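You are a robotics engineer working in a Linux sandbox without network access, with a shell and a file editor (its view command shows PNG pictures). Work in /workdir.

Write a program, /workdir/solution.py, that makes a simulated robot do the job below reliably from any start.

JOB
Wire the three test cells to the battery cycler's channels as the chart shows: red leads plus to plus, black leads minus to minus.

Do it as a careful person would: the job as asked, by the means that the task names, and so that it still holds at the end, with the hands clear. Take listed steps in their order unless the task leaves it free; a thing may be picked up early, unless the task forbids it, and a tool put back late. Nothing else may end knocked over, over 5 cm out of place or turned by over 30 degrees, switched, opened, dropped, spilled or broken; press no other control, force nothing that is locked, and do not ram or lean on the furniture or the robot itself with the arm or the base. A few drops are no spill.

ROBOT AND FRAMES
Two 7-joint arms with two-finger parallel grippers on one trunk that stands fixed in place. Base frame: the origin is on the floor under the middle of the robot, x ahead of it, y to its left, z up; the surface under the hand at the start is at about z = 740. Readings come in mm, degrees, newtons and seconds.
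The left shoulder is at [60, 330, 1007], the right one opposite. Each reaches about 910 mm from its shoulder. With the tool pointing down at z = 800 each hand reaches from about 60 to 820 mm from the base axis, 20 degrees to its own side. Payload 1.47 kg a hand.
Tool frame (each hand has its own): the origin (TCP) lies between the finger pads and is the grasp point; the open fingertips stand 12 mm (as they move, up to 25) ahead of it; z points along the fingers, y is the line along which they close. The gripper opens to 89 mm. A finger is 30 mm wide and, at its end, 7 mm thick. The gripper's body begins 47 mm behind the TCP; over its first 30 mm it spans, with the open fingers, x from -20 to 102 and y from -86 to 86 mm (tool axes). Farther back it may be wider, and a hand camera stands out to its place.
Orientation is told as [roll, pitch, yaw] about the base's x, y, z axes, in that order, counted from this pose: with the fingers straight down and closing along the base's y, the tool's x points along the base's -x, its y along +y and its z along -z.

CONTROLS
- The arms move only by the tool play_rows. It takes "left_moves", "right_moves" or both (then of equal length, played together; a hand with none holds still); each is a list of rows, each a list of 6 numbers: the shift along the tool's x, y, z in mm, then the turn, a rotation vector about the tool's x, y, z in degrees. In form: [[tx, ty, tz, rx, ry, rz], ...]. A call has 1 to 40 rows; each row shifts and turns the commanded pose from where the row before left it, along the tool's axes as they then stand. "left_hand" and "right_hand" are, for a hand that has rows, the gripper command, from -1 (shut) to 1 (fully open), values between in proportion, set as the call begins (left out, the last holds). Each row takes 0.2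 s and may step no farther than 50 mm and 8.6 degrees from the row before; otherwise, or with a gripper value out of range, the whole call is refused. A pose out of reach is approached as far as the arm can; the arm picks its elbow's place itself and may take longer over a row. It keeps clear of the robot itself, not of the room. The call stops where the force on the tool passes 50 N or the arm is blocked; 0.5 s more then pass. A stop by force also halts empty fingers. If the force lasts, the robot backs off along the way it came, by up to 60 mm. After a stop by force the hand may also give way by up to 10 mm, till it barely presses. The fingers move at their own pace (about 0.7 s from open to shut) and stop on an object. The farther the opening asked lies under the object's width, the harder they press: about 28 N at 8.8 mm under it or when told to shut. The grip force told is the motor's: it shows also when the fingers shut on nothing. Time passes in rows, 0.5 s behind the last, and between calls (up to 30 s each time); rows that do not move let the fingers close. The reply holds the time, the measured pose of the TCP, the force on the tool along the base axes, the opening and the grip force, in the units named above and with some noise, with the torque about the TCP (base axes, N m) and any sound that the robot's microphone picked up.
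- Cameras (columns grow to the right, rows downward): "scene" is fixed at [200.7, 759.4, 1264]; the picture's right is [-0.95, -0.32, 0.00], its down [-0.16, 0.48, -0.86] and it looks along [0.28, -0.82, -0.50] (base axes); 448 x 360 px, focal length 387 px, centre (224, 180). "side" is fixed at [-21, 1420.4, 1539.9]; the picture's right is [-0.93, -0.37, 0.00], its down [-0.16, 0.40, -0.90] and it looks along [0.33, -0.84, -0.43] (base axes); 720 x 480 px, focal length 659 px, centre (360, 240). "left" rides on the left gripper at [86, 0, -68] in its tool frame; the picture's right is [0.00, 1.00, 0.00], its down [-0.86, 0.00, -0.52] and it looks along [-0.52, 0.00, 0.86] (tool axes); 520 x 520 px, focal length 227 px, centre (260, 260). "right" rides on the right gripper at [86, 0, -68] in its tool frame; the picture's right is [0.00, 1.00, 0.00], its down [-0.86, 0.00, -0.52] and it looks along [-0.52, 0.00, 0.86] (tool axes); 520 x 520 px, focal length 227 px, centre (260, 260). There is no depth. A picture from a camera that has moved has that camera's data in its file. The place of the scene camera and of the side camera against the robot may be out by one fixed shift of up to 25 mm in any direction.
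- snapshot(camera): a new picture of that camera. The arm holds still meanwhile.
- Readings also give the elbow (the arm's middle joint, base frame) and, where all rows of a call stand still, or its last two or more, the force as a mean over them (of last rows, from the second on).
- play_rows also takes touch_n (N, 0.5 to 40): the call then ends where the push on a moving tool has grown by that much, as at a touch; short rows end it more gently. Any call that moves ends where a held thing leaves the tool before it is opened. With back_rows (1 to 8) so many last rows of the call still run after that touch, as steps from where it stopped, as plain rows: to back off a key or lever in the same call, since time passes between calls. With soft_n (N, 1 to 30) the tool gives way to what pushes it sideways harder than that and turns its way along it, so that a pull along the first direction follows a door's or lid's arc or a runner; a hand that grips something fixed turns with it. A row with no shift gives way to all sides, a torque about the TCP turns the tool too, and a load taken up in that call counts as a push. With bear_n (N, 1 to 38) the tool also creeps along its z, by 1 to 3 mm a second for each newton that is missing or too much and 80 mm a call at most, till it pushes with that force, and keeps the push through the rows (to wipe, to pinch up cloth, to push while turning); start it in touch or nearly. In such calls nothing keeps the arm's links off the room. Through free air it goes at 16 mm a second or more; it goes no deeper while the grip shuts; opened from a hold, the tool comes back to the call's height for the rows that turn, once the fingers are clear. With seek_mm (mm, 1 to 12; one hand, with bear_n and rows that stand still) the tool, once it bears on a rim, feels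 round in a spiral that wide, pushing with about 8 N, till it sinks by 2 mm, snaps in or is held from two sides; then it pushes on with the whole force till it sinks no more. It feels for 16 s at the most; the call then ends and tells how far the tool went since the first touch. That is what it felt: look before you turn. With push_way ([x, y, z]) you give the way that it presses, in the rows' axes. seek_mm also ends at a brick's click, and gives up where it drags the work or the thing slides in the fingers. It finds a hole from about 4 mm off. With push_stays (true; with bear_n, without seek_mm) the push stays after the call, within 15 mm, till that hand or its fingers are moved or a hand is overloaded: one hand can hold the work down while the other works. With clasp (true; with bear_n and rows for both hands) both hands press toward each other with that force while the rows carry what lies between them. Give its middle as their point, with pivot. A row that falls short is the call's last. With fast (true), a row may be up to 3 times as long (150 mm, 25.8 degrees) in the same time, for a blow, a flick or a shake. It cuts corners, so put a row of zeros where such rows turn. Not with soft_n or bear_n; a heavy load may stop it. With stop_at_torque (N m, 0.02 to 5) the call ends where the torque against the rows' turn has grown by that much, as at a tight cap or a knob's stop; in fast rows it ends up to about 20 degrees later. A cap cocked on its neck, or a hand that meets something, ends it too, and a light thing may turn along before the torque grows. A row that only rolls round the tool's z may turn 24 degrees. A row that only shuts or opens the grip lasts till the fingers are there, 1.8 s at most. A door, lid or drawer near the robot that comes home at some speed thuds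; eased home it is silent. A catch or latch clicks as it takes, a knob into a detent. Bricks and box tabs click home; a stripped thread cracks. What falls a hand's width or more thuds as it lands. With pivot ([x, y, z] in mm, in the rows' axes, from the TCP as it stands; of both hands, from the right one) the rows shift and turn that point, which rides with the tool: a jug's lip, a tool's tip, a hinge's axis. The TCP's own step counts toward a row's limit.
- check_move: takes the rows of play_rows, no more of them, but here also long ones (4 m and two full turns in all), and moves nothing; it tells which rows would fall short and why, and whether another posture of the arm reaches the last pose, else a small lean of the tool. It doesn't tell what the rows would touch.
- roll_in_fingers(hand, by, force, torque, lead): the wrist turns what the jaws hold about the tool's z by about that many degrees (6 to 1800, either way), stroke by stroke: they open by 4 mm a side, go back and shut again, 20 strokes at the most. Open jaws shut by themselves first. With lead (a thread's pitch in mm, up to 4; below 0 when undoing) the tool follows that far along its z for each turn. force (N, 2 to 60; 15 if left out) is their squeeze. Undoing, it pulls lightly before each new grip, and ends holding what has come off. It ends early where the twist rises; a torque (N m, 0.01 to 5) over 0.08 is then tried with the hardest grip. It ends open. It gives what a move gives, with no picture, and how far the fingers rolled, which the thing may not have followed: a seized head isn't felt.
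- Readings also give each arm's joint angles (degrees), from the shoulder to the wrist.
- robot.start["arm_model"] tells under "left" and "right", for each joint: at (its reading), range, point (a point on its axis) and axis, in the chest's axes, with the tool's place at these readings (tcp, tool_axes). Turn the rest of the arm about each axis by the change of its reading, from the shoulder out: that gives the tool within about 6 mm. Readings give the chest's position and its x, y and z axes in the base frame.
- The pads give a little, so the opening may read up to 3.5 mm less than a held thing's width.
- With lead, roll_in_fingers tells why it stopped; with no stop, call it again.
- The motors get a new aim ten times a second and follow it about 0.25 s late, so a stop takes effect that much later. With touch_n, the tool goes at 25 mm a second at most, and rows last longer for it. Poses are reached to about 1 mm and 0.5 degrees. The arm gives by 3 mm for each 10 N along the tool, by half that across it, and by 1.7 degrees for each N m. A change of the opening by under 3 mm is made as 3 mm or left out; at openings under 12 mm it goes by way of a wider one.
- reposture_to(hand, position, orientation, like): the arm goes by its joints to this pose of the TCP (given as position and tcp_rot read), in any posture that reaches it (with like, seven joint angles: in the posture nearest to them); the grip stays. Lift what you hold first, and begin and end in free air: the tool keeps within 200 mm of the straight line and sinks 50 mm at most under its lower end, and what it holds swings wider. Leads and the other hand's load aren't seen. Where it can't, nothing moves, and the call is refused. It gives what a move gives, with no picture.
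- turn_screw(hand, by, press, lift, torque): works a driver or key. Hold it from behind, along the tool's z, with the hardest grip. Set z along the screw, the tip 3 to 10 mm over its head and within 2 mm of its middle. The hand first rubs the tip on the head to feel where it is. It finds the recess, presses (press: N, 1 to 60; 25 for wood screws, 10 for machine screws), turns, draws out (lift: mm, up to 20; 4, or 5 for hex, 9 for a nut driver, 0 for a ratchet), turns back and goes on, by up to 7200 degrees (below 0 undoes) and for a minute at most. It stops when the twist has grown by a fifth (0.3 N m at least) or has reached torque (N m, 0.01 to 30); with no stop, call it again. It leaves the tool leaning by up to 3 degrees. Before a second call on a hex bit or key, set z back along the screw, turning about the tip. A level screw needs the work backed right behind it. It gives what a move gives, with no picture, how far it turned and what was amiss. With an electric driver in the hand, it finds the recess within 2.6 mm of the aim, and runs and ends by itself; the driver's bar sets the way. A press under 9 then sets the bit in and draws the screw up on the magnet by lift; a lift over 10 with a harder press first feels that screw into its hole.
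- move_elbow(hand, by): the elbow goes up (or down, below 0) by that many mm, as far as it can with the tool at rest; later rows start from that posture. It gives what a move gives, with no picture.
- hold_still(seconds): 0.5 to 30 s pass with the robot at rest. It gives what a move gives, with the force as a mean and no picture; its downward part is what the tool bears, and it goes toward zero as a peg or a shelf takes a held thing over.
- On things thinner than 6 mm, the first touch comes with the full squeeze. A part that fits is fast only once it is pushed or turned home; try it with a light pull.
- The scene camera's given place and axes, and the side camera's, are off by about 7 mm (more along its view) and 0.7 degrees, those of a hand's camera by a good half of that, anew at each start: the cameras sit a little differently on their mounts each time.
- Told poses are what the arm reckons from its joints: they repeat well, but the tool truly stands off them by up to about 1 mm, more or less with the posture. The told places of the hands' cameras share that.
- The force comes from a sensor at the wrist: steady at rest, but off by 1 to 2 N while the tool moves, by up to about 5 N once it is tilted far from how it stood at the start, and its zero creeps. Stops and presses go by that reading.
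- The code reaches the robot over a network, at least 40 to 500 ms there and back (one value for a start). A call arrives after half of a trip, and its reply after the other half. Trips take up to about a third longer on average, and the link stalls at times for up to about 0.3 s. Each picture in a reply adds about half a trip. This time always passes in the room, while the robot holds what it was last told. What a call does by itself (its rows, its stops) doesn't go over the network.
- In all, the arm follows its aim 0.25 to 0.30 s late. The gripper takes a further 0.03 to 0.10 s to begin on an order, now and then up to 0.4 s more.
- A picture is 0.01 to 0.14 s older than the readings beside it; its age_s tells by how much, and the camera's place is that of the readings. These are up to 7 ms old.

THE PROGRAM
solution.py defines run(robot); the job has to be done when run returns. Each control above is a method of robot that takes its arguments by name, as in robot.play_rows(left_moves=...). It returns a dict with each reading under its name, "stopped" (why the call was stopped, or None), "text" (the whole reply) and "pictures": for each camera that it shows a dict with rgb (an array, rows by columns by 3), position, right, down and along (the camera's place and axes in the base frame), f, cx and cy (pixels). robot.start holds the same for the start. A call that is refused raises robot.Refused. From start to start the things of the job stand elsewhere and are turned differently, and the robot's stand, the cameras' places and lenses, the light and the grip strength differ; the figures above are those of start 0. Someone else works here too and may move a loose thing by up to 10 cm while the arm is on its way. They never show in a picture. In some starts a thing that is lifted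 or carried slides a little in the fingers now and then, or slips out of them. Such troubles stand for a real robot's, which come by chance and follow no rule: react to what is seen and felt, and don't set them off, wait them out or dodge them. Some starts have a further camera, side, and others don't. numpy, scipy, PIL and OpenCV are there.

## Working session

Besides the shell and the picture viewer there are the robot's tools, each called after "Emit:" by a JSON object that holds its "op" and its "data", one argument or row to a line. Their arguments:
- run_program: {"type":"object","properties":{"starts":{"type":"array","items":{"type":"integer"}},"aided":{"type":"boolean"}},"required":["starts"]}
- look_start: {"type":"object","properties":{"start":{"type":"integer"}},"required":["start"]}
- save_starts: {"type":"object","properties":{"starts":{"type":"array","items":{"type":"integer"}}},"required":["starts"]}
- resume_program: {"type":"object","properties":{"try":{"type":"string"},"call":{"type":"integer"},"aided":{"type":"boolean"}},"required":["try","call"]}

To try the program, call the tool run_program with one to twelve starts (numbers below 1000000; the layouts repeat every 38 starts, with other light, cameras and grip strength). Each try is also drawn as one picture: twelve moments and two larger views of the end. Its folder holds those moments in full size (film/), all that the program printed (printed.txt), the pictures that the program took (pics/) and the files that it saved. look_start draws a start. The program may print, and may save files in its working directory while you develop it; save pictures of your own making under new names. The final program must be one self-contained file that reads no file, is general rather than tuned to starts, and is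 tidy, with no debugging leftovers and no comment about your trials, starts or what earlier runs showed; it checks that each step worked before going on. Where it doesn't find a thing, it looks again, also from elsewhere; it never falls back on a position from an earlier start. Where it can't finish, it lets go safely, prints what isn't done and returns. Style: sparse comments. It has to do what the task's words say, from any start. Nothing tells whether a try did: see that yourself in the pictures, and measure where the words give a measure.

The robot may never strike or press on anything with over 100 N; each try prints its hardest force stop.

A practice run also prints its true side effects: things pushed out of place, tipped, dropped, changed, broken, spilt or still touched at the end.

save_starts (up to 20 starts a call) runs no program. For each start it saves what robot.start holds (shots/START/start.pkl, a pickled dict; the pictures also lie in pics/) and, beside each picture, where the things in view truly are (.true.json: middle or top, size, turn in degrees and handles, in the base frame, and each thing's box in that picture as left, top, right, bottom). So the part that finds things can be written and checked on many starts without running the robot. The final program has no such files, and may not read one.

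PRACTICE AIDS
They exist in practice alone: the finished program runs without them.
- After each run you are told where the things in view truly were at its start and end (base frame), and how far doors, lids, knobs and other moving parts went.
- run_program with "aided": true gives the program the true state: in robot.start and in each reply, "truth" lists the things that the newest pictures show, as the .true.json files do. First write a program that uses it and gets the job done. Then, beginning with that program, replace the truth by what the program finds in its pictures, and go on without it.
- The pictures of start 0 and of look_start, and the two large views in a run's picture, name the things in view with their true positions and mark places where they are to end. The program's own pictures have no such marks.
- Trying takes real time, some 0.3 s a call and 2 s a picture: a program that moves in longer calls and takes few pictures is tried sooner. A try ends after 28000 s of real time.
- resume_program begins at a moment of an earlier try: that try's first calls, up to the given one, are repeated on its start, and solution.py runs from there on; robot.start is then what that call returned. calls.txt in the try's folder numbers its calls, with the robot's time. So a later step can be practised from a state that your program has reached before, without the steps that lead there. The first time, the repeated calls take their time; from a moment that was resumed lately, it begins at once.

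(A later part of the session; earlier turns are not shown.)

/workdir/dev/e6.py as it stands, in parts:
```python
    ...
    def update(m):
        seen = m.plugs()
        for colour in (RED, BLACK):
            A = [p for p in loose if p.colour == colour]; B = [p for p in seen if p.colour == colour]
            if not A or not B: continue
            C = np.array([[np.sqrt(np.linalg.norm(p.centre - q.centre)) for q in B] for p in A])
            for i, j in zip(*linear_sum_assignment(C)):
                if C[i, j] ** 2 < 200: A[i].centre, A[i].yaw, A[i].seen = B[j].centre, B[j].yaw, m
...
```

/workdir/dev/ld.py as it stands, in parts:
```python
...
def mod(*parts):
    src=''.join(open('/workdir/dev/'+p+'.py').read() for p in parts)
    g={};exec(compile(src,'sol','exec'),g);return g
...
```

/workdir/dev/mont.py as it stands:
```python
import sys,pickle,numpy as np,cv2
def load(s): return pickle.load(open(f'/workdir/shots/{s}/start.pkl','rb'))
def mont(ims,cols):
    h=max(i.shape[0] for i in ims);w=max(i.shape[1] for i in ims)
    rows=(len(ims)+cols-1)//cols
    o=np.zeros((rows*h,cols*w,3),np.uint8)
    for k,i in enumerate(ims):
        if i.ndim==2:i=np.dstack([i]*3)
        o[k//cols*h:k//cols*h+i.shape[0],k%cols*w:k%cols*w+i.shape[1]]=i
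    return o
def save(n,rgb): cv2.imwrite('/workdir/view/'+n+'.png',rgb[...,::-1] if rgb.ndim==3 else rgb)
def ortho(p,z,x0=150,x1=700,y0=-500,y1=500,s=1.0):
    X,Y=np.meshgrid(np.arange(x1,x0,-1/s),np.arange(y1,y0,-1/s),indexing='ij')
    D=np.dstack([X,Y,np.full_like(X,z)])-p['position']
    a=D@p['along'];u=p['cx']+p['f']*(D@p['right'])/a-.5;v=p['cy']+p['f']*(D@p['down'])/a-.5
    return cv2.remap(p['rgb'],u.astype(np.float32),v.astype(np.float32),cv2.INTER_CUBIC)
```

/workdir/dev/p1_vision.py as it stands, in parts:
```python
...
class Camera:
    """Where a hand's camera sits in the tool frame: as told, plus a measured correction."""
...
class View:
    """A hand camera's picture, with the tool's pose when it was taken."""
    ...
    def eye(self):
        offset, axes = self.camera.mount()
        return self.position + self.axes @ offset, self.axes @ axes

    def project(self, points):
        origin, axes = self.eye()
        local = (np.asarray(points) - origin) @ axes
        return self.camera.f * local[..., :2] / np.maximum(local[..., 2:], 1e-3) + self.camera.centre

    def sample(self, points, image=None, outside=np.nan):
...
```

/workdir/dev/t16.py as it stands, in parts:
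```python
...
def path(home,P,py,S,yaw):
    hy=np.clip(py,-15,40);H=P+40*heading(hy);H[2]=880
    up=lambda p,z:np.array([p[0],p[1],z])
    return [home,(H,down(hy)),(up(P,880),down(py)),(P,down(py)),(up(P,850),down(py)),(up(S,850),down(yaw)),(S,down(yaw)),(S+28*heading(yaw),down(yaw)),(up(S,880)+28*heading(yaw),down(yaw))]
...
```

```bash
cd /workdir; cat dev/p4_plan.py; cat dev/p3_motion.py
```

```text
# ---------------------------------------------------------------- leads and their order

class Socket:
    def __init__(self, panel, index, name):
        self.panel, self.index, self.name = panel, index, name
        self.plug, self.failures = None, 0

    def point(self, out=0.0):
        return self.panel.point(self.panel.offset(self.index), 0.0, out)


class Lead:
    """Two plugs on one cord, and the two sockets that they are to join."""

    def __init__(self, plugs, sockets):
        self.plugs = sorted(plugs, key=lambda plug: plug.centre[1])
        self.sockets = sorted(sockets, key=lambda socket: socket.point()[1])
        self.bend = np.mean([plug.point(-CORD_LENGTH / 2) for plug in plugs], 0)
        for plug in plugs:
            plug.lead = self

    @property
    def loose(self):
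        return [plug for plug in self.plugs if all(socket.plug is not plug for socket in self.sockets)]

    def cord_after(self, socket, other_end):
        """Roughly how the cord will run once one plug is in this socket; other_end is a plug or a socket."""
        near = socket.point([44, 95])
        far = other_end.point([95, 44] if isinstance(other_end, Socket) else [-78, -BOOT_END])
        bends = np.linspace((near[1] + far[0]) / 2, self.bend, 20)
        lengths = np.linalg.norm(bends - near[1], axis=1) + np.linalg.norm(bends - far[0], axis=1)
        corners = [*near, bends[np.abs(lengths + 102 - CORD_LENGTH).argmin()], *far]
        return np.concatenate([np.linspace(a, b, 12) for a, b in zip(corners, corners[1:])])[:, :2]

    def step_costs(self, plug, socket, second, plugs):
        """The effort of putting the first or second end in, and the risk to each of these plugs if it lies loose then."""
        i, j = self.plugs.index(plug), self.sockets.index(socket)
        other, crossed = self.plugs[1 - i], i != j
        centres = np.array([each.centre[:2] for each in plugs])
        cord = self.cord_after(socket, self.sockets[1 - j] if second else other)
        gaps = np.linalg.norm(centres[:, None] - cord, axis=2)
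        gaps[plugs.index(other), len(cord) // 2:] = np.inf
        risks, effort = 1 / (1 + (gaps.min(1) / 28) ** 4), gap(socket.point(17), plug.centre) / 600
        if second:
            # A cord that is pulled nearly straight sweeps the table, the more so with a loop from crossed ends.
            right, left = (each.point(60)[1] for each in self.sockets)
            between = (np.minimum(centres[:, 1] - right, left - centres[:, 1]) / 30 + 0.5).clip(0, 1)
            risks += between * 2 * ((left - right) / CORD_LENGTH) ** 2 * (1 + crossed)
        else:
            effort += max(gap(socket.point(17), other.centre) - 150, 0) / 60 + 0.3 * crossed
        return effort, dict(zip(plugs, risks))


def pair_up(plugs):
    """Splits plugs of one colour into the pairs that lie closest side by side."""
    def cost(order):
        return sum(np.linalg.norm(a.point([0, -60]) - b.point([0, -60])) for a, b in zip(order[::2], order[1::2]))

    best = min(itertools.permutations(plugs), key=cost)
    return sorted(zip(best[::2], best[1::2]), key=lambda pair: pair[0].centre[1] + pair[1].centre[1])


def next_step(leads):
    """The (plug, socket) to join next, so that as few cords as possible come to lie over loose plugs or sweep them along."""
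    plugs = [plug for lead in leads for plug in lead.plugs]
    steps = [(plug, socket, (other, opposite), second, *lead.step_costs(plug, socket, second, plugs))
             for lead in leads for plug, other in itertools.permutations(lead.plugs)
             for socket, opposite in itertools.permutations(lead.sockets) for second in (False, True)]
    done = frozenset((socket.plug, socket) for lead in leads for socket in lead.sockets if socket.plug)
    beam, choice = {done: (0.0, None)}, None
    while beam:
        choice, following = min(beam.values(), key=lambda entry: entry[0])[1], {}
        for state, (cost, first) in beam.items():
            used = {thing for pair in state for thing in pair}
            for plug, socket, mate, second, effort, risks in steps:
                if plug in used or socket in used or socket.failures >= MAX_FAILURES or (mate in state) != second:
                    continue
                total = cost + effort + sum(risk for other, risk in risks.items() if other not in used and other is not plug)
                total += 0.0 if first else 5.0 * (socket.failures // 3)
                if total < following.get(state | {(plug, socket)}, (np.inf,))[0]:
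                    following[state | {(plug, socket)}] = (total, first or (plug, socket))
        beam = dict(sorted(following.items(), key=lambda item: item[1][0])[:400])
    return choice


# ---------------------------------------------------------------- arms

class Trouble(Exception):
    """A step didn't work."""


class Lost(Trouble):
    """A thing wasn't found anywhere."""


def at_height(place, z):
    return np.array([place[0], place[1], z])


def down(yaw):
    return np.array([0.0, 0.0, yaw])


class Linkage:
    """An arm's joints, to foresee the postures that rows lead to: the arm follows them with the least joint motion."""

    def __init__(self, model, chest):
        self.model = {name: np.array(value, float) for name, value in model.items()}
        self.points, self.tcp = self.model["point"] + chest, self.model["tcp"] + chest

    def pose(self, joints):
        """The tool's place and axes, their Jacobian (per m), and the forearm's end at the elbow."""
        turn, shift, axes, points = np.eye(3), np.zeros(3), [], []
        for axis, point, angle in zip(self.model["axis"], self.points, np.radians(joints - self.model["at"])):
            axes.append(turn @ axis)
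            points.append(turn @ point + shift)
            turn = turn @ cv2.Rodrigues(axis * angle)[0]
            shift = points[-1] - turn @ point
        tcp = turn @ self.tcp + shift
        jacobian = np.hstack([np.cross(axes, tcp - points) / 1000, axes]).T
        return tcp, turn @ self.model["tool_axes"].T, jacobian, points[4] + axes[4] * ((points[3] - points[4]) @ axes[4])

    def follow(self, joints, poses):
        """The joints after going straight through these (position, angles), and the elbow's way; None if it falls short."""
        low, high = self.model["range"].T
        elbows = []
        for start, end in zip(poses, poses[1:]):
            start, end = np.concatenate(start), np.concatenate(end)
            for goal in np.linspace(start, end, int(np.abs((end - start) / [25, 25, 25, 6, 6, 6]).max()) + 2):
                goal_axes = tool_axes(*goal[3:])
                for _ in range(8):
                    tcp, axes, jacobian, elbow = self.pose(joints)
                    miss = np.r_[(goal[:3] - tcp) / 1000, cv2.Rodrigues(goal_axes @ axes.T)[0].ravel()]
                    if np.abs(miss).max() < 0.002:
                        break
                    for _ in range(2):
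                        step = np.degrees(jacobian.T @ np.linalg.solve(jacobian @ jacobian.T + 1e-5 * np.eye(6), miss))
                        jacobian = jacobian * ~((joints <= low) & (step < 0) | (joints >= high) & (step > 0))
                    joints = np.clip(joints + step.clip(-15, 15), low, high)
                else:
                    return None
                elbows.append(elbow)
        return joints, np.array(elbows)


class Arm:
    """One arm. Rows add to the commanded pose, so that pose is kept as `aim` and `aim_angles`."""

    def __init__(self, robot, side):
        self.robot, self.side, self.reply = robot, side, robot.start
        self.sign = 1 if side == "left" else -1
        self.linkage = Linkage(robot.start["arm_model"][side], robot.start["chest position"])
        self.home = (HOME_PLACE * [1, self.sign, 1], down(self.sign * HOME_YAW))
        self.room = HOME_PLACE[1] + 130.0
        self.camera = None
        self.aim, self.aim_angles = self.read("position"), self.read("tcp_rot")

    def read(self, name):
        return np.array(self.reply[f"{self.side}_{name}"], float)

    @property
    def position(self):
        return self.read("position")

    @property
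    def angles(self):
        return self.aim_angles + wrap(self.read("tcp_rot") - self.aim_angles)

    @property
    def axes(self):
        return tool_axes(*self.angles)

    @property
    def width(self):
        return float(self.read("width"))

    def stretch(self, places):
        return np.linalg.norm((np.asarray(places) - self.linkage.points[0])[..., :2], axis=-1)

    def wrist_yaw(self, yaw):
        """The same yaw, counted the way this wrist can turn to it."""
        return self.sign * ((self.sign * yaw + 90.0) % 360.0 - 90.0)

    @staticmethod
    def rows(start, start_angles, position, angles, step, turn_step):
        way, turn = position - start, angles - start_angles
        count = int(max(np.linalg.norm(way) / step, np.abs(turn).sum() / turn_step)) + 1
        axes = [tool_axes(*start_angles + turn * i / count) for i in range(count + 1)]
        return [[*(now.T @ way / count).tolist(), *Rotation.from_matrix(now.T @ then).as_rotvec(degrees=True).tolist()]
                for now, then in zip(axes, axes[1:])]

    def move(self, position, angles=None, via=(), step=40.0, width=None, **options):
        """Goes to a pose in straight legs, turning on the first; returns whether it got there without a stop."""
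        angles = self.aim_angles if angles is None else np.array(angles, float)
        poses = [(self.aim, self.aim_angles)] + [(np.array(place, float), angles) for place in (*via, position)]
        rows = [row for start, end in zip(poses, poses[1:]) for row in self.rows(*start, *end, step, 7.5)]
        if width is not None:
            options[f"{self.side}_hand"] = float(np.clip(2 * width / FULLY_OPEN - 1, -1, 1))
        for first in range(0, len(rows), 40):
            self.reply = self.robot.play_rows(**{f"{self.side}_moves": rows[first:first + 40]}, **options)
            watch(self) #DBG
            if self.reply["stopped"] or "out of reach" in self.reply["text"]:
                self.aim_angles = (self.aim_angles + angles) / 2
                self.relax()
                return False
        self.aim, self.aim_angles = poses[-1]
        return True

    def relax(self):
        """Counts the next move from the measured pose."""
        self.aim, self.aim_angles = self.position, self.angles

    def foresee(self, *poses, from_home=False):
        """The joints after these (position, angles), or None if the arm would fall short or leave its room at the side."""
        joints, start = (HOME_JOINTS, self.home) if from_home else (self.read("joint angles"), (self.aim, self.aim_angles))
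        if all(self.sign * position[1] + 110 < self.room for position, _ in poses):
            way = self.linkage.follow(joints, [start, *poses])
            if way and (self.sign * way[1][:, 1]).max() + 15 < self.room:
                return way[0]
        return None

    def reaches(self, *poses):
        if self.foresee(*poses) is None:
            return False
        poses = [(self.aim, self.aim_angles), *poses]
        rows = [row for start, end in zip(poses, poses[1:]) for row in self.rows(*start, *end, 1000.0, 90.0)]
        return "fall short" not in self.robot.check_move(**{f"{self.side}_moves": rows})["text"]

    def go_home(self):
        """Goes to the resting pose and posture, which undoes any winding of the joints."""
        self.rise(LOOKOUT_Z)
        if np.abs(self.read("joint angles") - HOME_JOINTS).max() < 5:
            return
        for _ in range(2):
            try:
                self.reply = self.robot.reposture_to(hand=self.side, position=self.home[0].tolist(),
                                                     orientation=self.home[1].tolist(), like=HOME_JOINTS.tolist())
                self.aim_angles = self.home[1]
                self.relax()
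                say(self, 'home') #DBG
                return
            except self.robot.Refused:
                note('REFUSED home') #DBG
                self.move(*self.home)

    def travel(self, position, angles, width=FULLY_OPEN):
        """Takes the empty hand to a pose, by way of home unless the direct way ends in much the same posture."""
        self.rise(HOVER_Z)
        goal = (np.array(position, float), np.array(angles, float))
        direct, usual = self.foresee(goal), self.foresee(goal, from_home=True)
        if direct is None and usual is None:
            note('NO WAY', *goal) #DBG
            return False
        if usual is not None and (direct is None or np.abs(direct - usual).max() > 20):
            self.go_home()
        return self.move(*goal, width=width)

    def grip(self, width):
        self.move(self.aim, width=width)

    def rise(self, z):
        if self.aim[2] < z - 5:
            self.move(at_height(self.aim, z))

    def lower(self, position, angles=None):
        """Goes down to a place or till it touches something, the last of the way slowly."""
        if self.aim[2] > position[2] + 6:
            self.move(position + 5 * UP, angles, touch_n=4.0)
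        self.move(position, angles, step=1.5, touch_n=4.0)

    def look(self):
        self.reply = self.robot.hold_still(seconds=0.5)
        picture = self.robot.snapshot(camera=self.side)["pictures"][self.side]
        self.camera = self.camera or Camera(picture, self.position, self.axes)
        return View(picture["rgb"], self.camera, self.position, self.axes)
```

```bash
cd /workdir; sed -n 1,110p dev/p1_vision.py; cat dev/dbg.py; ls runs | tail -30
```

```text
"""Wires the test cells to the cycler's channels as the chart shows.

Lengths are in mm, angles in degrees, forces in N; places are in the base frame.
"""
import contextlib
import itertools

import cv2
import numpy as np
from scipy import ndimage
from scipy.optimize import least_squares, linear_sum_assignment
from scipy.spatial.transform import Rotation

UP = np.array([0.0, 0.0, 1.0])
TABLE_Z = 740.0
SOCKET_Z = 790.0
SOCKET_PITCH = 38.0
BOX_WIDTHS = {4: 186.0, 8: 324.0}  # by the number of sockets
DISC_RADIUS = 9.4
RING_RADIUS = 2.85
PLUG_Z = TABLE_Z + 6.5
FINGERTIP_ROW = 288
CHART_LEAN = np.radians(30.0)
RED, BLACK = "red", "black"

BARREL_WIDTH = 12.7
PIN_TIP = 35.0
CORD_LENGTH = 450.0
GRIP_BACK = 4.0
BOOT_END = 27.0
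TRACE_STEP = 5.0
PIN_LANE = (18, 42, 9)

HAND_OUTLINE = np.array([[22, 68], [22, -68], [-15, -68], [-90, -20], [-90, 20], [-15, 68]])  # ahead, left
GRASP_Z = TABLE_Z + 26.2
CARRY_Z = TABLE_Z + 110.0
HOVER_Z = TABLE_Z + 140.0
LOOKOUT_Z = TABLE_Z + 190.0
ARM_REACH = 700.0
OPENING = 20.0
FULLY_OPEN = 89.0
GUARD = 6.0
AIM_HIGH = 0.7
MAX_FAILURES = 9

# The left arm's resting pose; the right arm's is its mirror image, with the same joint angles.
HOME_PLACE, HOME_YAW = np.array([540.0, 400.0, 960.0]), 40.0
HOME_JOINTS = np.array([-86.0, 27.0, 88.0, 114.0, -29.0, 68.0, -127.0])


def heading(yaw):
    return np.array([np.cos(np.radians(yaw)), np.sin(np.radians(yaw)), 0.0])


def yaw_of(vector):
    return float(np.degrees(np.arctan2(vector[1], vector[0])))


def wrap(angle):
    return (angle + 180.0) % 360.0 - 180.0


def tool_axes(roll=0.0, pitch=0.0, yaw=0.0):
    return Rotation.from_euler("xyz", [roll, pitch, yaw], degrees=True).as_matrix() @ np.diag([-1.0, 1.0, -1.0])


def turned(rotation_vector):
    return Rotation.from_rotvec(rotation_vector, degrees=True).as_matrix()


def redness(rgb):
    return (rgb[..., 0] - rgb[..., 1:].max(-1)) / (rgb.max(-1) + 10.0)


def warmth(rgb):
    return np.log((rgb[..., 0] + 5.0) / (rgb[..., 2] + 5.0))


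class Camera:
    """Where a hand's camera sits in the tool frame: as told, plus a measured correction."""

    def __init__(self, picture, position, axes):
        self.offset = axes.T @ (picture["position"] - position)
        told = axes.T @ np.column_stack([picture["right"], picture["down"], picture["along"]])
        self.axes = Rotation.from_matrix(told).as_matrix()
        self.f = picture["f"]
        self.centre = np.array([picture["cx"], picture["cy"]]) - 0.5
        self.correction = np.zeros(6)

    def mount(self):
        return self.offset + self.axes @ self.correction[:3], self.axes @ turned(self.correction[3:])


class View:
    """A hand camera's picture, with the tool's pose when it was taken."""

    def __init__(self, rgb, camera, position, axes):
        self.rgb = np.asarray(rgb, np.float32)
        self.camera, self.position, self.axes = camera, position, axes

    def eye(self):
        offset, axes = self.camera.mount()
        return self.position + self.axes @ offset, self.axes @ axes

    def project(self, points):
        origin, axes = self.eye()
        local = (np.asarray(points) - origin) @ axes
        return self.camera.f * local[..., :2] / np.maximum(local[..., 2:], 1e-3) + self.camera.centre

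    def sample(self, points, image=None, outside=np.nan):

# ---- development hooks
import pickle as _pk, sys as _sys
np.set_printoptions(precision=1, suppress=True, linewidth=200)
LOG, SCENES, TEXT = [], [], []
_look = Arm.look
def _look2(self, *a, **k):
    v = _look(self, *a, **k)
    tag = _sys._getframe(1).f_code.co_name
    if tag == 'look_down': tag = _sys._getframe(2).f_code.co_name
    LOG.append(dict(side=self.side, rgb=v.rgb.astype(np.uint8), position=v.position, axes=v.axes, width=self.width, cam=self.camera.__dict__, t=self.reply['time_s'], truth=self.reply.get('truth'), tag=tag))
    note('[pic %d %s %s t=%.0f]' % (len(LOG) - 1, self.side, tag, self.reply['time_s']))
    return v
Arm.look = _look2
def note(*a):
    TEXT.append(' '.join(str(np.round(x, 1)) if isinstance(x, (float, np.ndarray)) else str(x) for x in a))
def say(a, tag=''):
    r = a.reply; h = a.side
    note(tag, r['time_s'], h[0], r[h + '_position'], r[h + '_tcp_rot'], 'F', r[h + '_contact_force'], 'M', r[h + '_moment'], 'w', r[h + '_width'], r[h + '_gripper_force'], *[l[:150] for l in r['text'].split('\n') if not l.startswith(('left_', 'right_', 'chest', 'time_s')) and 'allow a turn' not in l])
def scene(robot):
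    SCENES.append(robot.snapshot(camera='scene')['pictures']['scene']['rgb'])
def dump(extra=None):
    _pk.dump((LOG, extra), open('log.pkl', 'wb'))
    _pk.dump(SCENES, open('scenes.pkl', 'wb'))
    open('notes.txt', 'w').write('\n'.join(TEXT) + '\n')
def keep(table, plug, hold, goal, after):
    rgb = np.nan_to_num(table.view.sample(table.points))
    far = table.seen & ((rgb.sum(-1) == 0) | (table.view.project(table.points)[..., 1] >= FINGERTIP_ROW))
    rgb[far] = (130 - 110 * table.solid[far, None]) * [1, 1.1, 1.2] + table.maps[RED][far, None] * [200, 0, 0]
    rgb[..., 1] += 60 * table.clutter
    rgb = np.ascontiguousarray(rgb.clip(0, 255).astype(np.uint8))
    h = Plug(RED, hold.place, hold.yaw); w = hold.opening / 2 + 7
    table.draw(rgb, h.point(np.array([-15, 15, 15, -15, -15]), np.array([w, w, -w, -w, w])), 1, (255, 255, 0))
    table.draw(rgb, [hold.place, goal], 1, (255, 255, 0))
    table.draw(rgb, after.point([-17, 35]), 2, (0, 255, 255))
    c = table.cord(plug)
    if c: table.draw(rgb, [plug.point(20)] + [p for p, _ in c], 1, (255, 255, 255))
    i, j = (plug.centre[:2] - table.corner).astype(int)
    im = np.pad(rgb, ((300, 300), (300, 300), (0, 0)))[i + 70:i + 380, j + 170:j + 430][::-1, ::-1].copy()
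    cv2.putText(im, str(len(LOG) - 1), (2, 14), 0, .5, (255, 255, 0), 1)
    SCENES.append(im)
def final(job):
    dump([p.pose for p in job.panels])
    print('shifts', sum(t.startswith('SHIFT') for t in TEXT), 'alarms', sum(t.startswith(('ALARM', 'NO WAY', 'REFUSED')) for t in TEXT), 'bad', sum(t.startswith('BAD') for t in TEXT), 'pics', len(LOG), 'margin', round(MARGIN[0]))
MARGIN = [999.0]
def watch(a):
    t = a.reply['text']
    m = a.room - a.sign * a.linkage.pose(a.read('joint angles'))[3][1]
    if a.room > HOME_PLACE[1] + 131: MARGIN[0] = min(MARGIN[0], m)
    if 'leant' in t or 'out of reach' in t or 'blocked' in t:
        say(a, 'ALARM ' + str(a.read('joint angles').round()))
022_start89
022_start90
022_start91
022_start92
022_start95
023_start20
023_start21
023_start22
023_start23
023_start24
023_start25
023_start26
023_start27
023_start28
023_start29
024_start25
024_start26
024_start27
025_start101
025_start103
025_start25
025_start58
025_start59
025_start60
025_start61
025_start62
025_start63
025_start64
025_start65
025_start67
```

```bash
cd /workdir; cat dev/t38.py; cat dev/pm.py; cat dev/crop.py; ls runs/025_start63 | head -30; grep -n "SHIFT\|=====\|TROUBLE\|moved\|carry\|BAD\|ALARM\|NO WAY" runs/025_start25/notes.txt | cut -c1-220
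```

```text
from ld import *
import glob,json
g=mod('p1_vision','p2_plugs','p2b_chart','p3_motion','p4_plan');globals().update({k:v for k,v in g.items() if k not in('mod','views')})
def own_views(run,ref):
    L,ex=pickle.load(open('/workdir/runs/'+ref+'/log.pkl','rb'))
    cams={}
    for l in L:
        c=Camera.__new__(Camera);c.__dict__.update(l['cam']);cams[l['side']]=c
    F=sorted((f for f in glob.glob(f'/workdir/runs/{run}/pics/*.png') if not f.split('/')[-1].startswith('000')),key=lambda f:int(f.split('/')[-1].split('_')[0]))
    def get(i):
        f=F[i];j=json.load(open(f[:-4]+'.json'));c=cams[f[:-4].split('_')[-1]]
        ax=Rotation.from_matrix(np.column_stack([j['right'],j['down'],j['along']])).as_matrix()@c.axes.T
        return View(cv2.imread(f)[...,::-1],c,np.array(j['position'])-ax@c.offset,ax)
    return get,ex
if __name__=='__main__':
    get,ex=own_views(sys.argv[1],sys.argv[2]);x,y=map(float,sys.argv[3:5]);ims=[]
    for i in map(int,sys.argv[5:]):
        v=get(i);xs,ys=np.meshgrid(np.arange(x+130,x-130,-1.),np.arange(y+110,y-110,-1.),indexing='ij')
        im=np.nan_to_num(v.sample(np.dstack([xs,ys,np.full_like(xs,746.5)]))).clip(0,255).astype(np.uint8)
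        cv2.putText(im,str(i),(4,16),0,.55,(255,255,0),2);cv2.drawMarker(im,(110,130),(255,255,0),0,8);ims.append(im)
    save('a',mont(ims,6))
import sys,glob;sys.path.insert(0,'/workdir/dev')
from mont import *
# pm.py run cols scale from to step : montage of a run's own pictures
run,cols,sc,a,b=sys.argv[1],int(sys.argv[2]),float(sys.argv[3]),int(sys.argv[4]),int(sys.argv[5])
st=int(sys.argv[6]) if len(sys.argv)>6 else 1
F=sorted(f for f in glob.glob(f'/workdir/runs/{run}/pics/*.png') if not f.split('/')[-1].startswith('000'))
print(len(F))
ims=[]
for i in list(range(len(F)))[a:b or None:st]:
    im=cv2.resize(cv2.imread(F[i])[::-1,::-1,::-1],None,fx=sc,fy=sc,interpolation=cv2.INTER_AREA)
    cv2.putText(im,f"{i} {F[i].split('/')[-1][:-4]}",(4,16),0,.55,(255,255,0),2);ims.append(im)
save('a',mont(ims,cols))
import sys;sys.path.insert(0,'/workdir/dev')
from mont import *
# crop.py run cols scale x0 y0 x1 y1 idx...
L,ex=pickle.load(open('/workdir/runs/'+sys.argv[1]+'/log.pkl','rb'))
cols=int(sys.argv[2]);sc=float(sys.argv[3]);x0,y0,x1,y1=map(int,sys.argv[4:8])
idx=[]
for a in sys.argv[8:]:
    if '-' in a: idx+=range(int(a.split('-')[0]),min(len(L),int(a.split('-')[1])+1))
    else: idx.append(int(a))
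ims=[]
for i in idx:
    im=cv2.resize(L[i]['rgb'][y0:y1,x0:x1][::-1,::-1],None,fx=sc,fy=sc,interpolation=cv2.INTER_CUBIC if sc>1 else cv2.INTER_AREA)
    cv2.putText(im,f"{i} {L[i]['side'][0]} {L[i].get('tag','')}",(4,16),0,.55,(255,255,0),2)
    ims.append(im)
save('a',mont(ims,cols))
calls.txt
film
film.png
log.pkl
notes.txt
pics
printed.txt
scenes.pkl
solution.py
31:===== black [ 478.2 -119.7  746.5] -> CH 3 - 93.7
41:===== red [439.4 -74.3 746.5] -> CH 3 + 125.7
51:===== black [424.6  77.5 746.5] -> CH 1 - 157.2
62:moved black [452.3 121.1 746.5] [476.3 129.3 746.5] 12.7 99.5
63:===== black [476.3 129.3 746.5] -> cell B - 190.5
74:===== red [488.1 217.7 746.5] -> cell B + 225.7
84:===== red [536.  266.1 746.5] -> CH 1 + 260.0
93:===== red [455.6 -13.1 746.5] -> cell A + 294.8
103:===== black [ 499.  -173.7  746.5] -> cell A - 330.7
107:SHIFT black [ 505.1 -176.3  746.5] 17.4 hold [ 501.3 -177.5  746.5] 17.4 20.0 0.0 0.0 goal [ 466.7 -197.5  746.5] -5.4 16.0 after [ 470.6 -196.7  746.5]
116:===== black [ 429.2 -424.5  746.5] -> cell D - 380.4
127:moved black [ 448.7 -395.5  746.5] [ 486.4 -401.6  746.5] -35.0 97.3
129:===== red [ 461.9 -251.6  746.5] -> CH 4 + 416.6
139:moved black [ 487.  -401.3  746.5] [ 508.1 -393.6  746.5] -28.0 99.2
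140:===== black [ 508.1 -393.6  746.5] -> CH 4 - 449.4
149:===== red [ 515.2 -294.   746.5] -> cell D + 483.1
151:moved red [ 515.2 -294.   746.5] [ 543.6 -242.5  746.5] -45.2 81.3
155:SHIFT red [ 543.8 -241.9  746.5] -30.0 hold [ 407.3 -241.9  746.5] 45.0 14.0 152.0 37.5 goal [ 336.6 -312.6  746.5] 0.0 212.1 after [ 480.5 -263.5  746.5]
163:SHIFT red [ 542.8 -243.1  746.5] -37.6 hold [ 479.7 -210.7  746.5] -10.6 14.0 72.0 379.9 goal [ 409.7 -332.   746.5] 0.0 483.6 after [ 469.6 -292.   746.5]
168:SHIFT red [ 545.4 -243.6  746.5] -28.0 hold [ 460.1 -216.7  746.5] 11.0 14.0 92.0 142.9 goal [ 390.1 -338.   746.5] 0.0 283.6 after [ 468.7 -290.2  746.5]
174:moved red [ 486.4 -279.5  746.5] [ 493.5 -304.4  746.5] 6.8 98.7
```

```bash
cd /workdir; sed -n 1,30p runs/025_start25/notes.txt | cut -c1-200; sed -n 116,182p runs/025_start25/notes.txt | grep pic
```

```text
home 3.6 l [540.2, 400.1, 960.4] [-0.1, 0.0, 40.2] F [-0.1, 0.0, 0.0] M [-0.01, -0.02, -0.01] w 88.9 0.0
[pic 0 left survey t=5]
home 8.7 r [540.2, -399.8, 960.2] [0.1, 0.0, -39.9] F [0.1, 0.0, 0.3] M [0.01, 0.01, -0.01] w 88.9 0.1
[pic 1 right survey t=10]
room 630.0 825.0
[pic 2 left find_boxes t=14]
[pic 3 left calibrate_camera t=16]
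[pic 4 left calibrate_camera t=19]
home 21.3 l [540.1, 400.6, 959.2] [-0.3, 0.0, 40.1] F [0.2, 0.3, -0.2] M [-0.02, 0.02, 0.0] w 88.9 0.0
[pic 5 left calibrate_camera t=25]
[pic 6 left calibrate_camera t=29]
[pic 7 left calibrate_camera t=33]
[pic 8 left calibrate_camera t=37]
[pic 9 left read_wiring t=43]
[pic 10 left survey t=46]
[pic 11 left survey t=49]
[pic 12 left survey t=53]
[pic 13 left survey t=56]
home 58.4 l [540.1, 399.7, 959.5] [-0.1, -0.2, 40.0] F [0.0, 0.0, 0.0] M [0.0, 0.0, 0.0] w 19.4 0.1
[pic 14 right calibrate_camera t=62]
[pic 15 right calibrate_camera t=66]
[pic 16 right calibrate_camera t=69]
[pic 17 right calibrate_camera t=73]
[pic 18 right calibrate_camera t=77]
[pic 19 right calibrate_camera t=80]
[pic 20 right survey t=84]
[pic 21 right survey t=87]
[pic 22 right survey t=91]
[pic 23 right survey t=94]
[('A', '3'), ('B', '1'), ('D', '4')] [613.9 186.1 791.1  16.6] [564.  -88.2 790.1  -1.8] [ 571.1 -379.4  790.1    3.8] [-0.5 -2.  -2.   0.3 -0.1  0.5] [ 6.5 -1.8  6.  -0.1  0.4  0.1]
[pic 45 right hover t=385]
[pic 46 right line_up t=404]
[pic 47 right hover t=414]
[pic 48 right hover t=417]
[pic 49 right hover t=420]
[pic 50 right line_up t=438]
[pic 51 right hover t=449]
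[pic 52 right hover t=453]
[pic 53 right line_up t=475]
[pic 54 right hover t=485]
[pic 55 right hover t=489]
[pic 56 right hover t=492]
[pic 57 right hover t=516]
[pic 58 right hover t=519]
[pic 59 right hover t=532]
[pic 60 right hover t=536]
[pic 61 right hover t=565]
[pic 62 right line_up t=584]
[pic 63 right face_view t=594]
```

Emit:
{"op": "look_start", "data": {
  "start": 25
}}

```text
time_s: 0.0
left_position: [372.5, 122.6, 1077.5]
left_tcp_rot: [0.1, 0.0, -0.2]
left_contact_force: [0.0, 0.0, 0.0]
left_moment: [0.0, 0.0, 0.0]
left_width: 88.9
left_gripper_force: 0.0
left_joint angles: [61.2, -22.0, -22.3, 118.7, -8.3, 81.9, -138.7]
left_elbow: [46.0, 395.9, 1297.0]
right_position: [402.2, -228.5, 1085.3]
right_tcp_rot: [0.0, -0.1, 0.1]
right_contact_force: [0.0, 0.0, 0.0]
right_moment: [0.0, 0.0, 0.0]
right_width: 88.9
right_gripper_force: 0.2
right_joint angles: [77.7, -36.8, -43.3, 119.2, -24.3, 89.4, -139.1]
right_elbow: [63.9, -479.0, 1264.9]
chest position: [0.1, 0.0, 1007.1]
chest axes: [[1.0, -0.0002, 0.0], [0.0002, 1.0, 0.0], [0.0, 0.0, 1.0]]
pictures: runs/026_start25/pics/000_scene.png, runs/026_start25/pics/000_right.png, runs/026_start25/pics/000_left.png, runs/026_start25/pics/000_side.png
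```

```bash
cd /workdir; cat > dev/t42.py <<'E'
from ld import *
g=mod('p1_vision','p2_plugs','p2b_chart','p3_motion','p4_plan');globals().update({k:v for k,v in g.items() if k not in('mod','views')})
def getviews(run):
    L,ex=pickle.load(open('/workdir/runs/'+run+'/log.pkl','rb'))
    cams={}
    for l in L:
        c=Camera.__new__(Camera);c.__dict__.update(l['cam']);cams[l['side']]=c
    return L,ex,[View(l['rgb'],cams[l['side']],l['position'],l['axes']) for l in L]
def top(v,x,y,hx=170,hy=150,s=1.0):
    xs,ys=np.meshgrid(np.arange(x+hx,x-hx,-1./s),np.arange(y+hy,y-hy,-1./s),indexing='ij')
    return np.nan_to_num(v.sample(np.dstack([xs,ys,np.full_like(xs,746.5)]))).clip(0,255).astype(np.uint8)
if __name__=='__main__':
    L,ex,V=getviews(sys.argv[1]);x,y,s,cols=map(float,sys.argv[2:6]);ims=[]
    for i in map(int,sys.argv[6:]):
        im=top(V[i],x,y,s=s)
        cv2.putText(im,str(i),(4,16),0,.55,(255,255,0),2);ims.append(im)
    save('a',mont(ims,int(cols)))
E
cd dev; python3 t42.py 025_start25 420 -300 1.3 4 21 22 45 47 48 49 51 52 54 55 56 60
```

```text
(no output)
```

View /workdir/view/a.png

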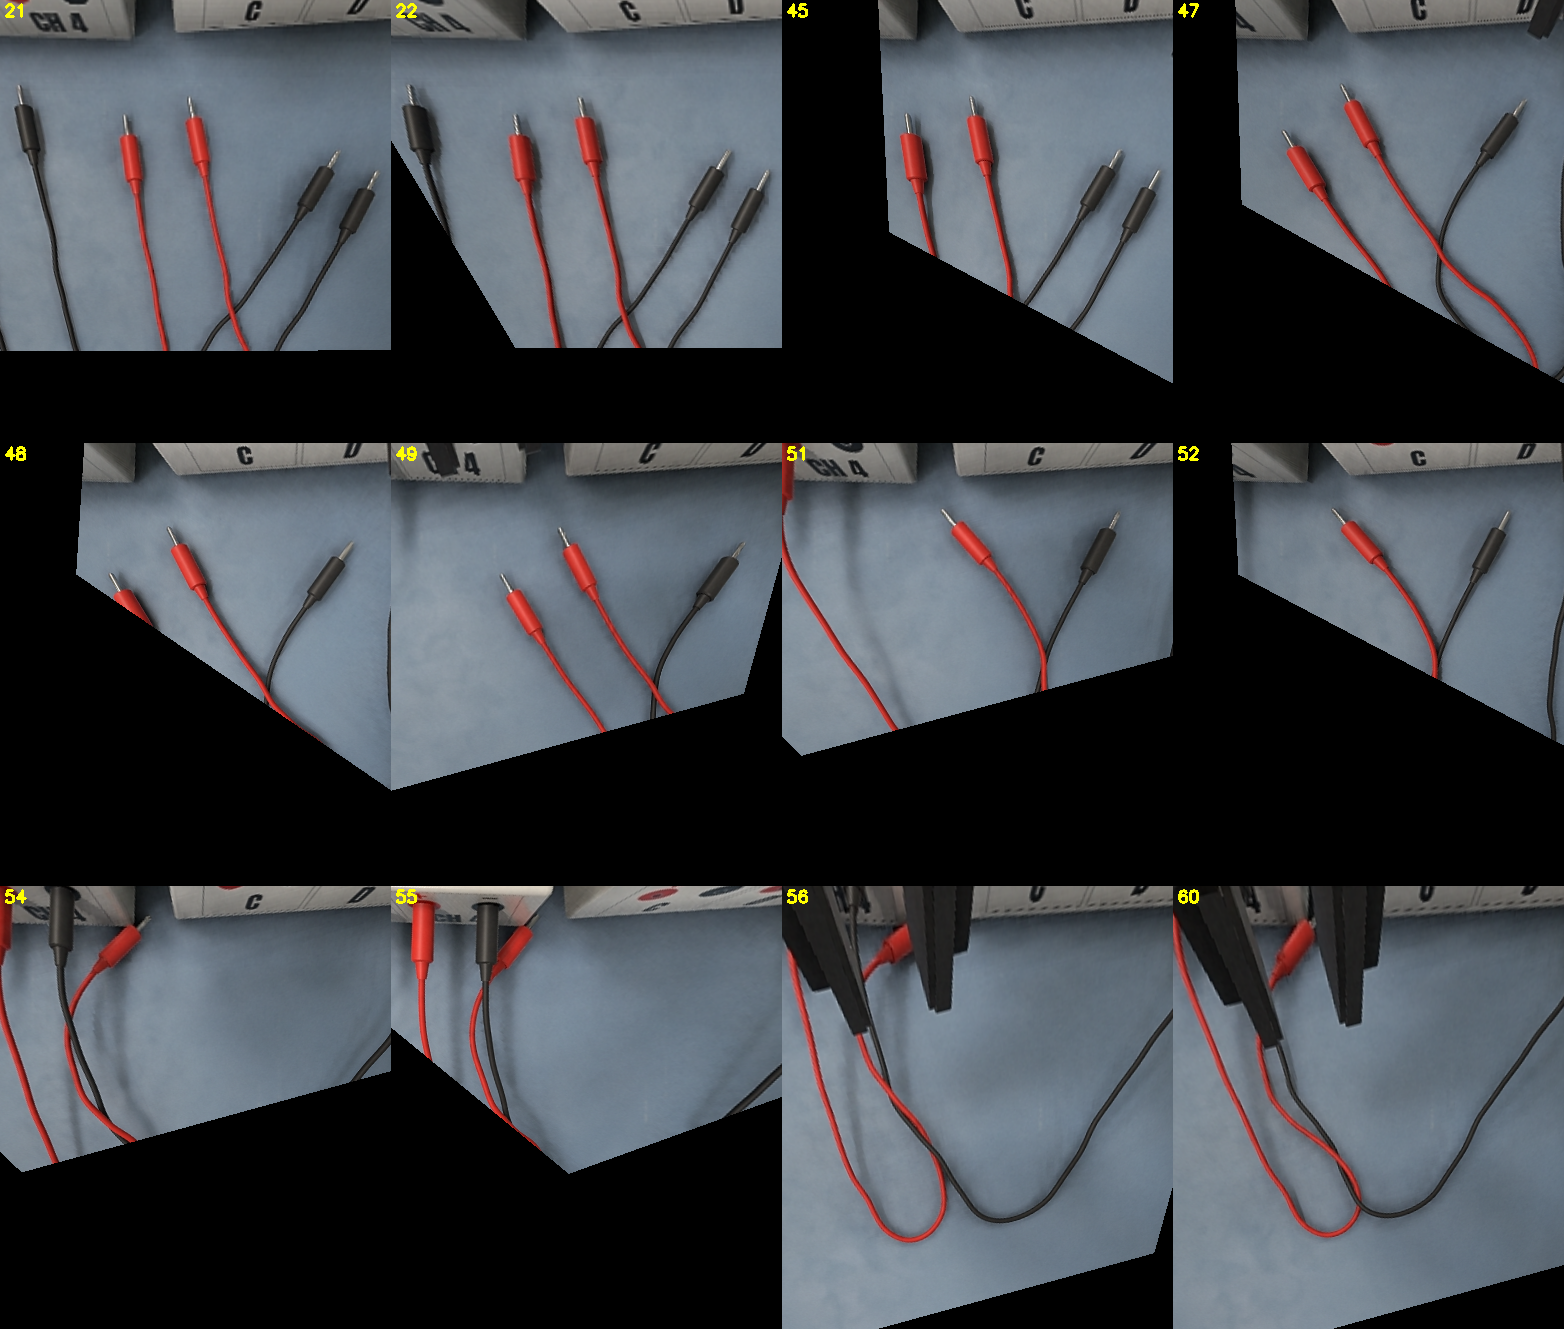

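```bash
cd /workdir/dev; cat > t43.py <<'E'
from t42 import *
import glob,os
runs={}
for r in sorted(glob.glob('/workdir/runs/0[12][259]_start*')):
    if os.path.exists(r+'/log.pkl'): runs[int(r.split('start')[1])%38]=r.split('/')[-1]
print(runs)
ims=[]
for k in sorted(runs)[int(sys.argv[1]):int(sys.argv[2])]:
    L,ex,V=getviews(runs[k])
    idx=[i for i,l in enumerate(L[:30]) if l['tag'] in('survey','find_boxes')]
    y=ex[1][1];x=ex[1][0]-170
    xs,ys=np.meshgrid(np.arange(x+200,x-220,-1.3),np.arange(y+520,y-520,-1.3),indexing='ij')
    P=np.dstack([xs,ys,np.full_like(xs,743)]);best=np.full(xs.shape,1e9);im=np.zeros(P.shape)
    for i in idx:
        v=V[i];c=v.sample(P);d=np.linalg.norm(P-v.eye()[0],axis=-1);ok=~np.isnan(c[...,0])&(v.project(P)[...,1]<288)&(d<best)
        im[ok]=c[ok];best[ok]=d[ok]
    im=im.clip(0,255).astype(np.uint8);cv2.putText(im,f'{k} {runs[k]}',(4,16),0,.55,(255,255,0),2);ims.append(im)
save('a',mont(ims,2))
E
python3 t43.py 0 10
```

```text
{0: '022_start76', 10: '019_start10', 17: '019_start17', 18: '019_start18', 2: '019_start2', 4: '019_start4', 7: '019_start7', 13: '022_start89', 16: '022_start92', 6: '019_start6', 8: '019_start8', 9: '022_start85', 1: '022_start77', 3: '022_start79', 5: '022_start81', 11: '022_start87', 12: '022_start88', 14: '022_start90', 15: '022_start91', 19: '022_start95', 25: '025_start63', 27: '025_start65', 20: '025_start58', 21: '025_start59', 22: '025_start60', 23: '025_start61', 24: '025_start62', 26: '025_start64', 29: '025_start67'}
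```

View /workdir/view/a.png

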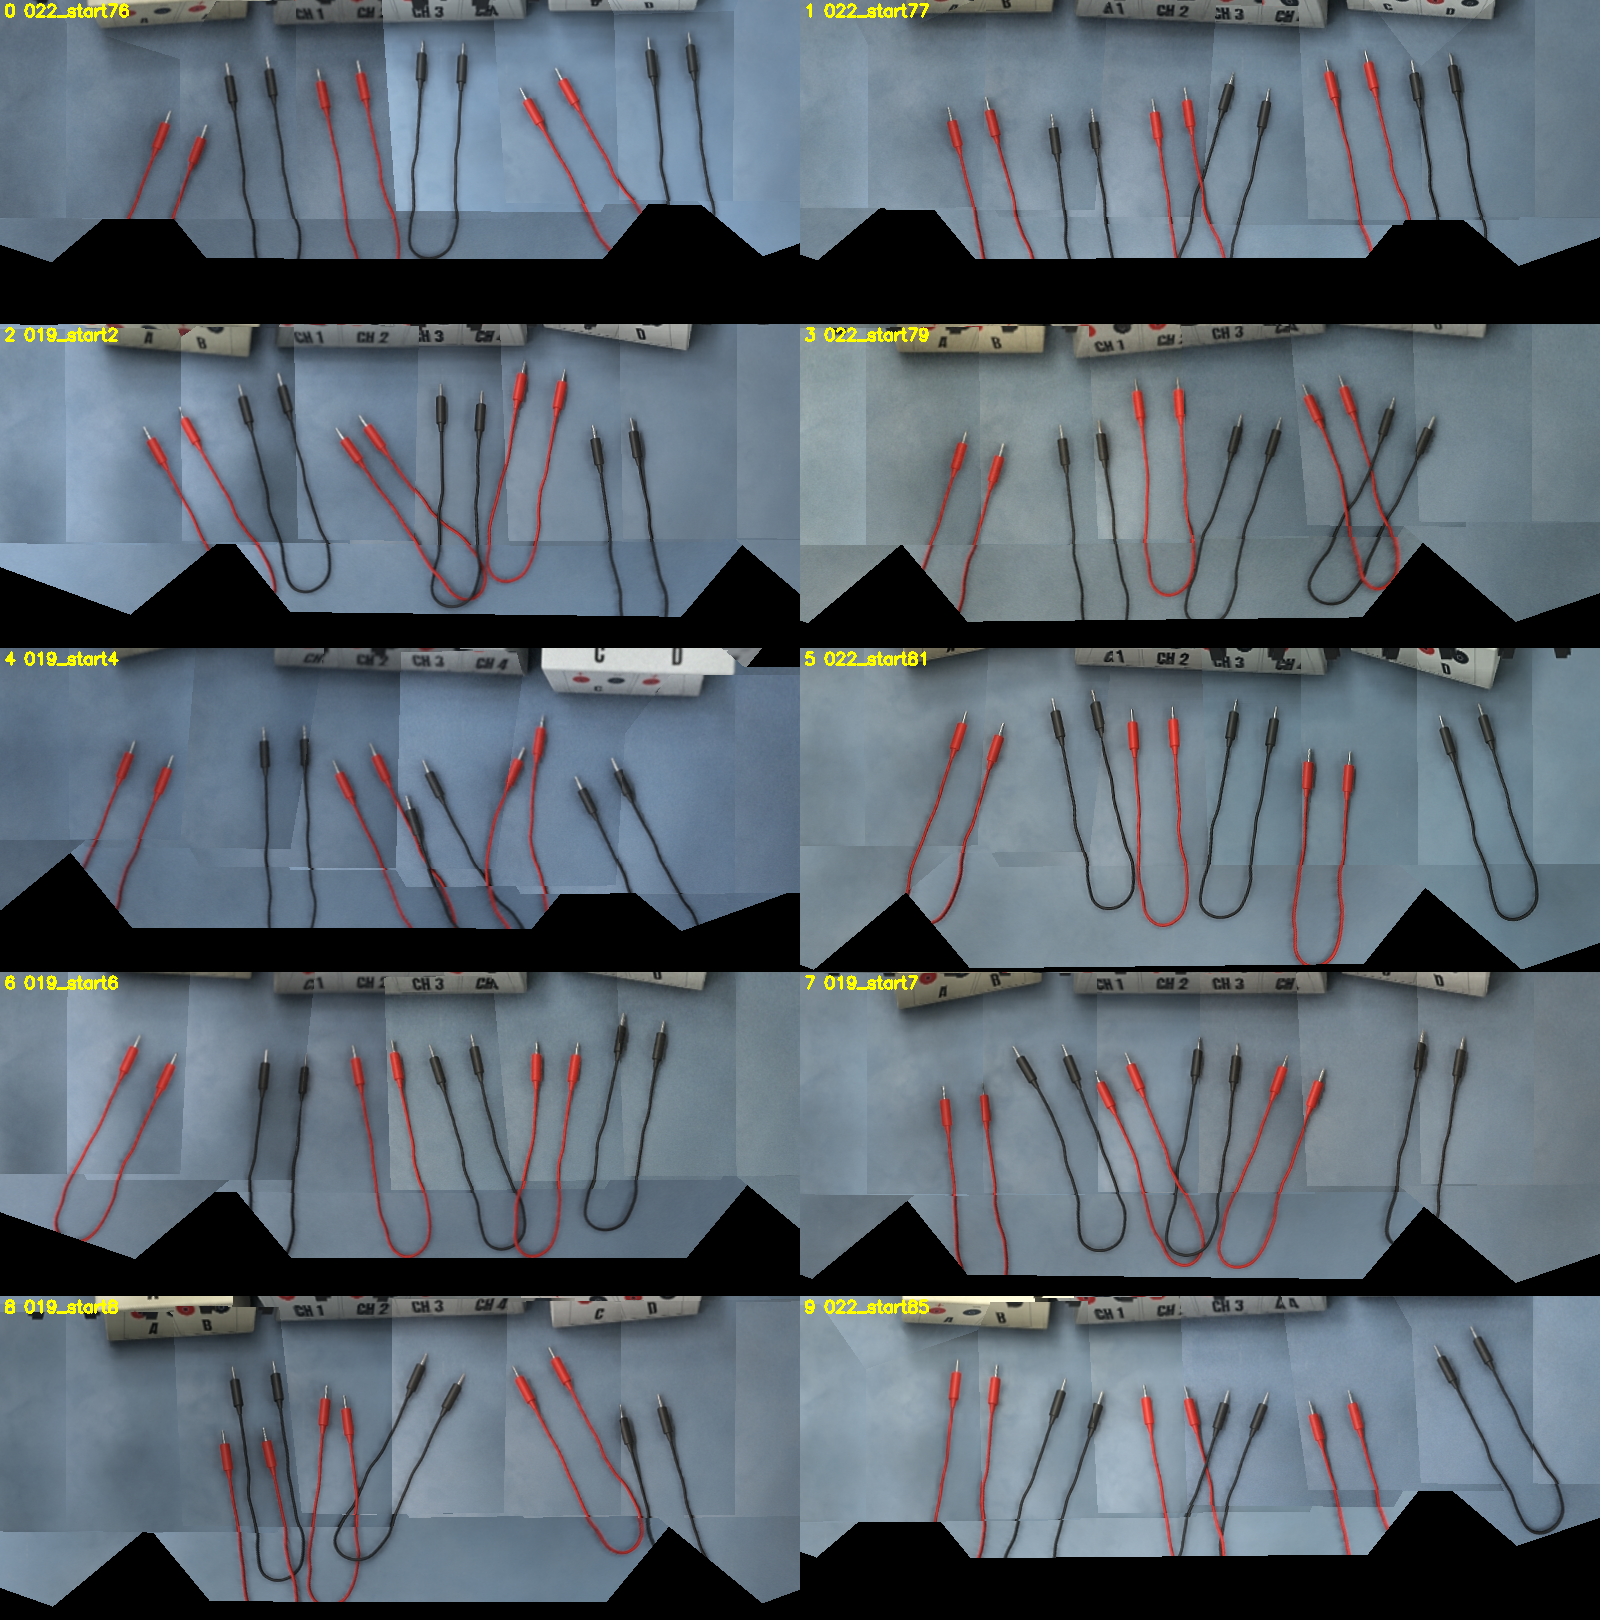

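```bash
cd /workdir; sed -n 110,310p dev/p1_vision.py | grep -n "class Panel" -A32; sed -n 335,345p runs/025_start101/calls.txt; grep -n "t=62[0-9]" runs/025_start101/notes.txt
```

```text
12:class Panel:
13-    """A box's row of sockets: plus, minus, plus, ... from the left; yaw points into the box."""
14-
15-    def __init__(self, count, pose):
16-        self.count, self.pose = count, np.array(pose, float)
17-
18-    @property
19-    def yaw(self):
20-        return self.pose[3]
21-
22-    def point(self, right, up=0.0, out=0.0):
23-        right, up, out = (np.asarray(a, float)[..., None] for a in (right, up, out))
24-        return self.pose[:3] + right * heading(self.yaw - 90) + up * UP - out * heading(self.yaw)
25-
26-    def offset(self, index):
27-        return (index - (self.count - 1) / 2) * SOCKET_PITCH
28-
29-    def socket(self, index):
30-        return self.point(self.offset(index))
31-
32-    def covers(self, points, margin=0.0):
33-        """Whether places lie within the box, or behind it."""
34-        offsets = points - self.pose[:3]
35-        beside = np.abs(offsets @ heading(self.yaw + 90)) - BOX_WIDTHS[self.count] / 2
36-        return (offsets @ heading(self.yaw) > -margin) & (beside < margin)
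37-
38-
39-def disc_scores(view, centres, yaw):
40-    """How much each place looks like the middle of a red, and of a black, disc on a light face."""
41-    turn = np.radians([0, 50, 130, 180, 225, 270, 315])
42-    ring = np.cos(turn)[:, None] * heading(yaw - 90) + np.sin(turn)[:, None] * UP
43-    inner = view.sample(centres[..., None, :] + 0.65 * DISC_RADIUS * ring)
44-    outer = view.sample(centres[..., None, :] + 1.4 * DISC_RADIUS * ring)
335 621.6 s hold_still
336 622.0 s snapshot
337 625.2 s play_rows
338 626.6 s hold_still
339 627.1 s snapshot
340 628.1 s check_move
341 630.0 s play_rows
342 633.6 s play_rows
343 635.2 s play_rows
344 636.3 s play_rows
345 637.9 s play_rows
156:[pic 55 right hover t=622]
158:[pic 56 right hover t=627]
```

```bash
cd /workdir/dev; python3 t42.py 025_start101 420 -280 2 3 54 55 56; sed -n 150,160p ../runs/025_start101/notes.txt | cut -c1-250
```

```text
in 7.8 604.9 r [526.7, -221.7, 809.4] [-0.1, 0.3, -1.5] F [-4.4, -1.3, -0.5] M [0.02, 0.06, -0.03] w 12.8 25.7
push 24 20.1 606.8 r [539.0, -222.1, 809.6] [-0.2, 0.5, -1.4] F [-9.7, -1.7, 1.9] M [0.02, 0.09, -0.05] w 12.8 24.8 heard: snap
push 27 20.1 608.1 r [539.0, -222.0, 809.7] [-0.3, 0.7, -1.5] F [-16.5, -3.5, 5.2] M [-0.01, 0.08, -0.11] w 12.8 25.5
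===== red [ 514.2 -293.3  746.5] -> cell D + 613.9
[pic 54 right hover t=617]
moved red [ 514.2 -293.3  746.5] [ 541.9 -243.5  746.5] -44.3 82.6
[pic 55 right hover t=622]
at red [ 543.2 -245.1  746.5] -32.9 blocked 723.1 148.2
[pic 56 right hover t=627]
SHIFT red [ 543.2 -245.1  746.5] -32.9 hold [ 421.4 -229.4  746.5] 7.1 24.9 132.0 88.2 goal [ 351.4 -350.7  746.5] 0.0 245.0 after [ 467.  -287.   746.5]
down 635.2 r [422.0, -228.6, 771.7] [-0.1, 0.1, 7.0] F [-0.4, 0.4, 2.8] M [0.0, 0.03, 0.0] w 24.4 0.1 stopped in row 4 (right hand): the force on the tool changed by as much as was asked; the commanded pose now lies on the row's line, as far along as
```

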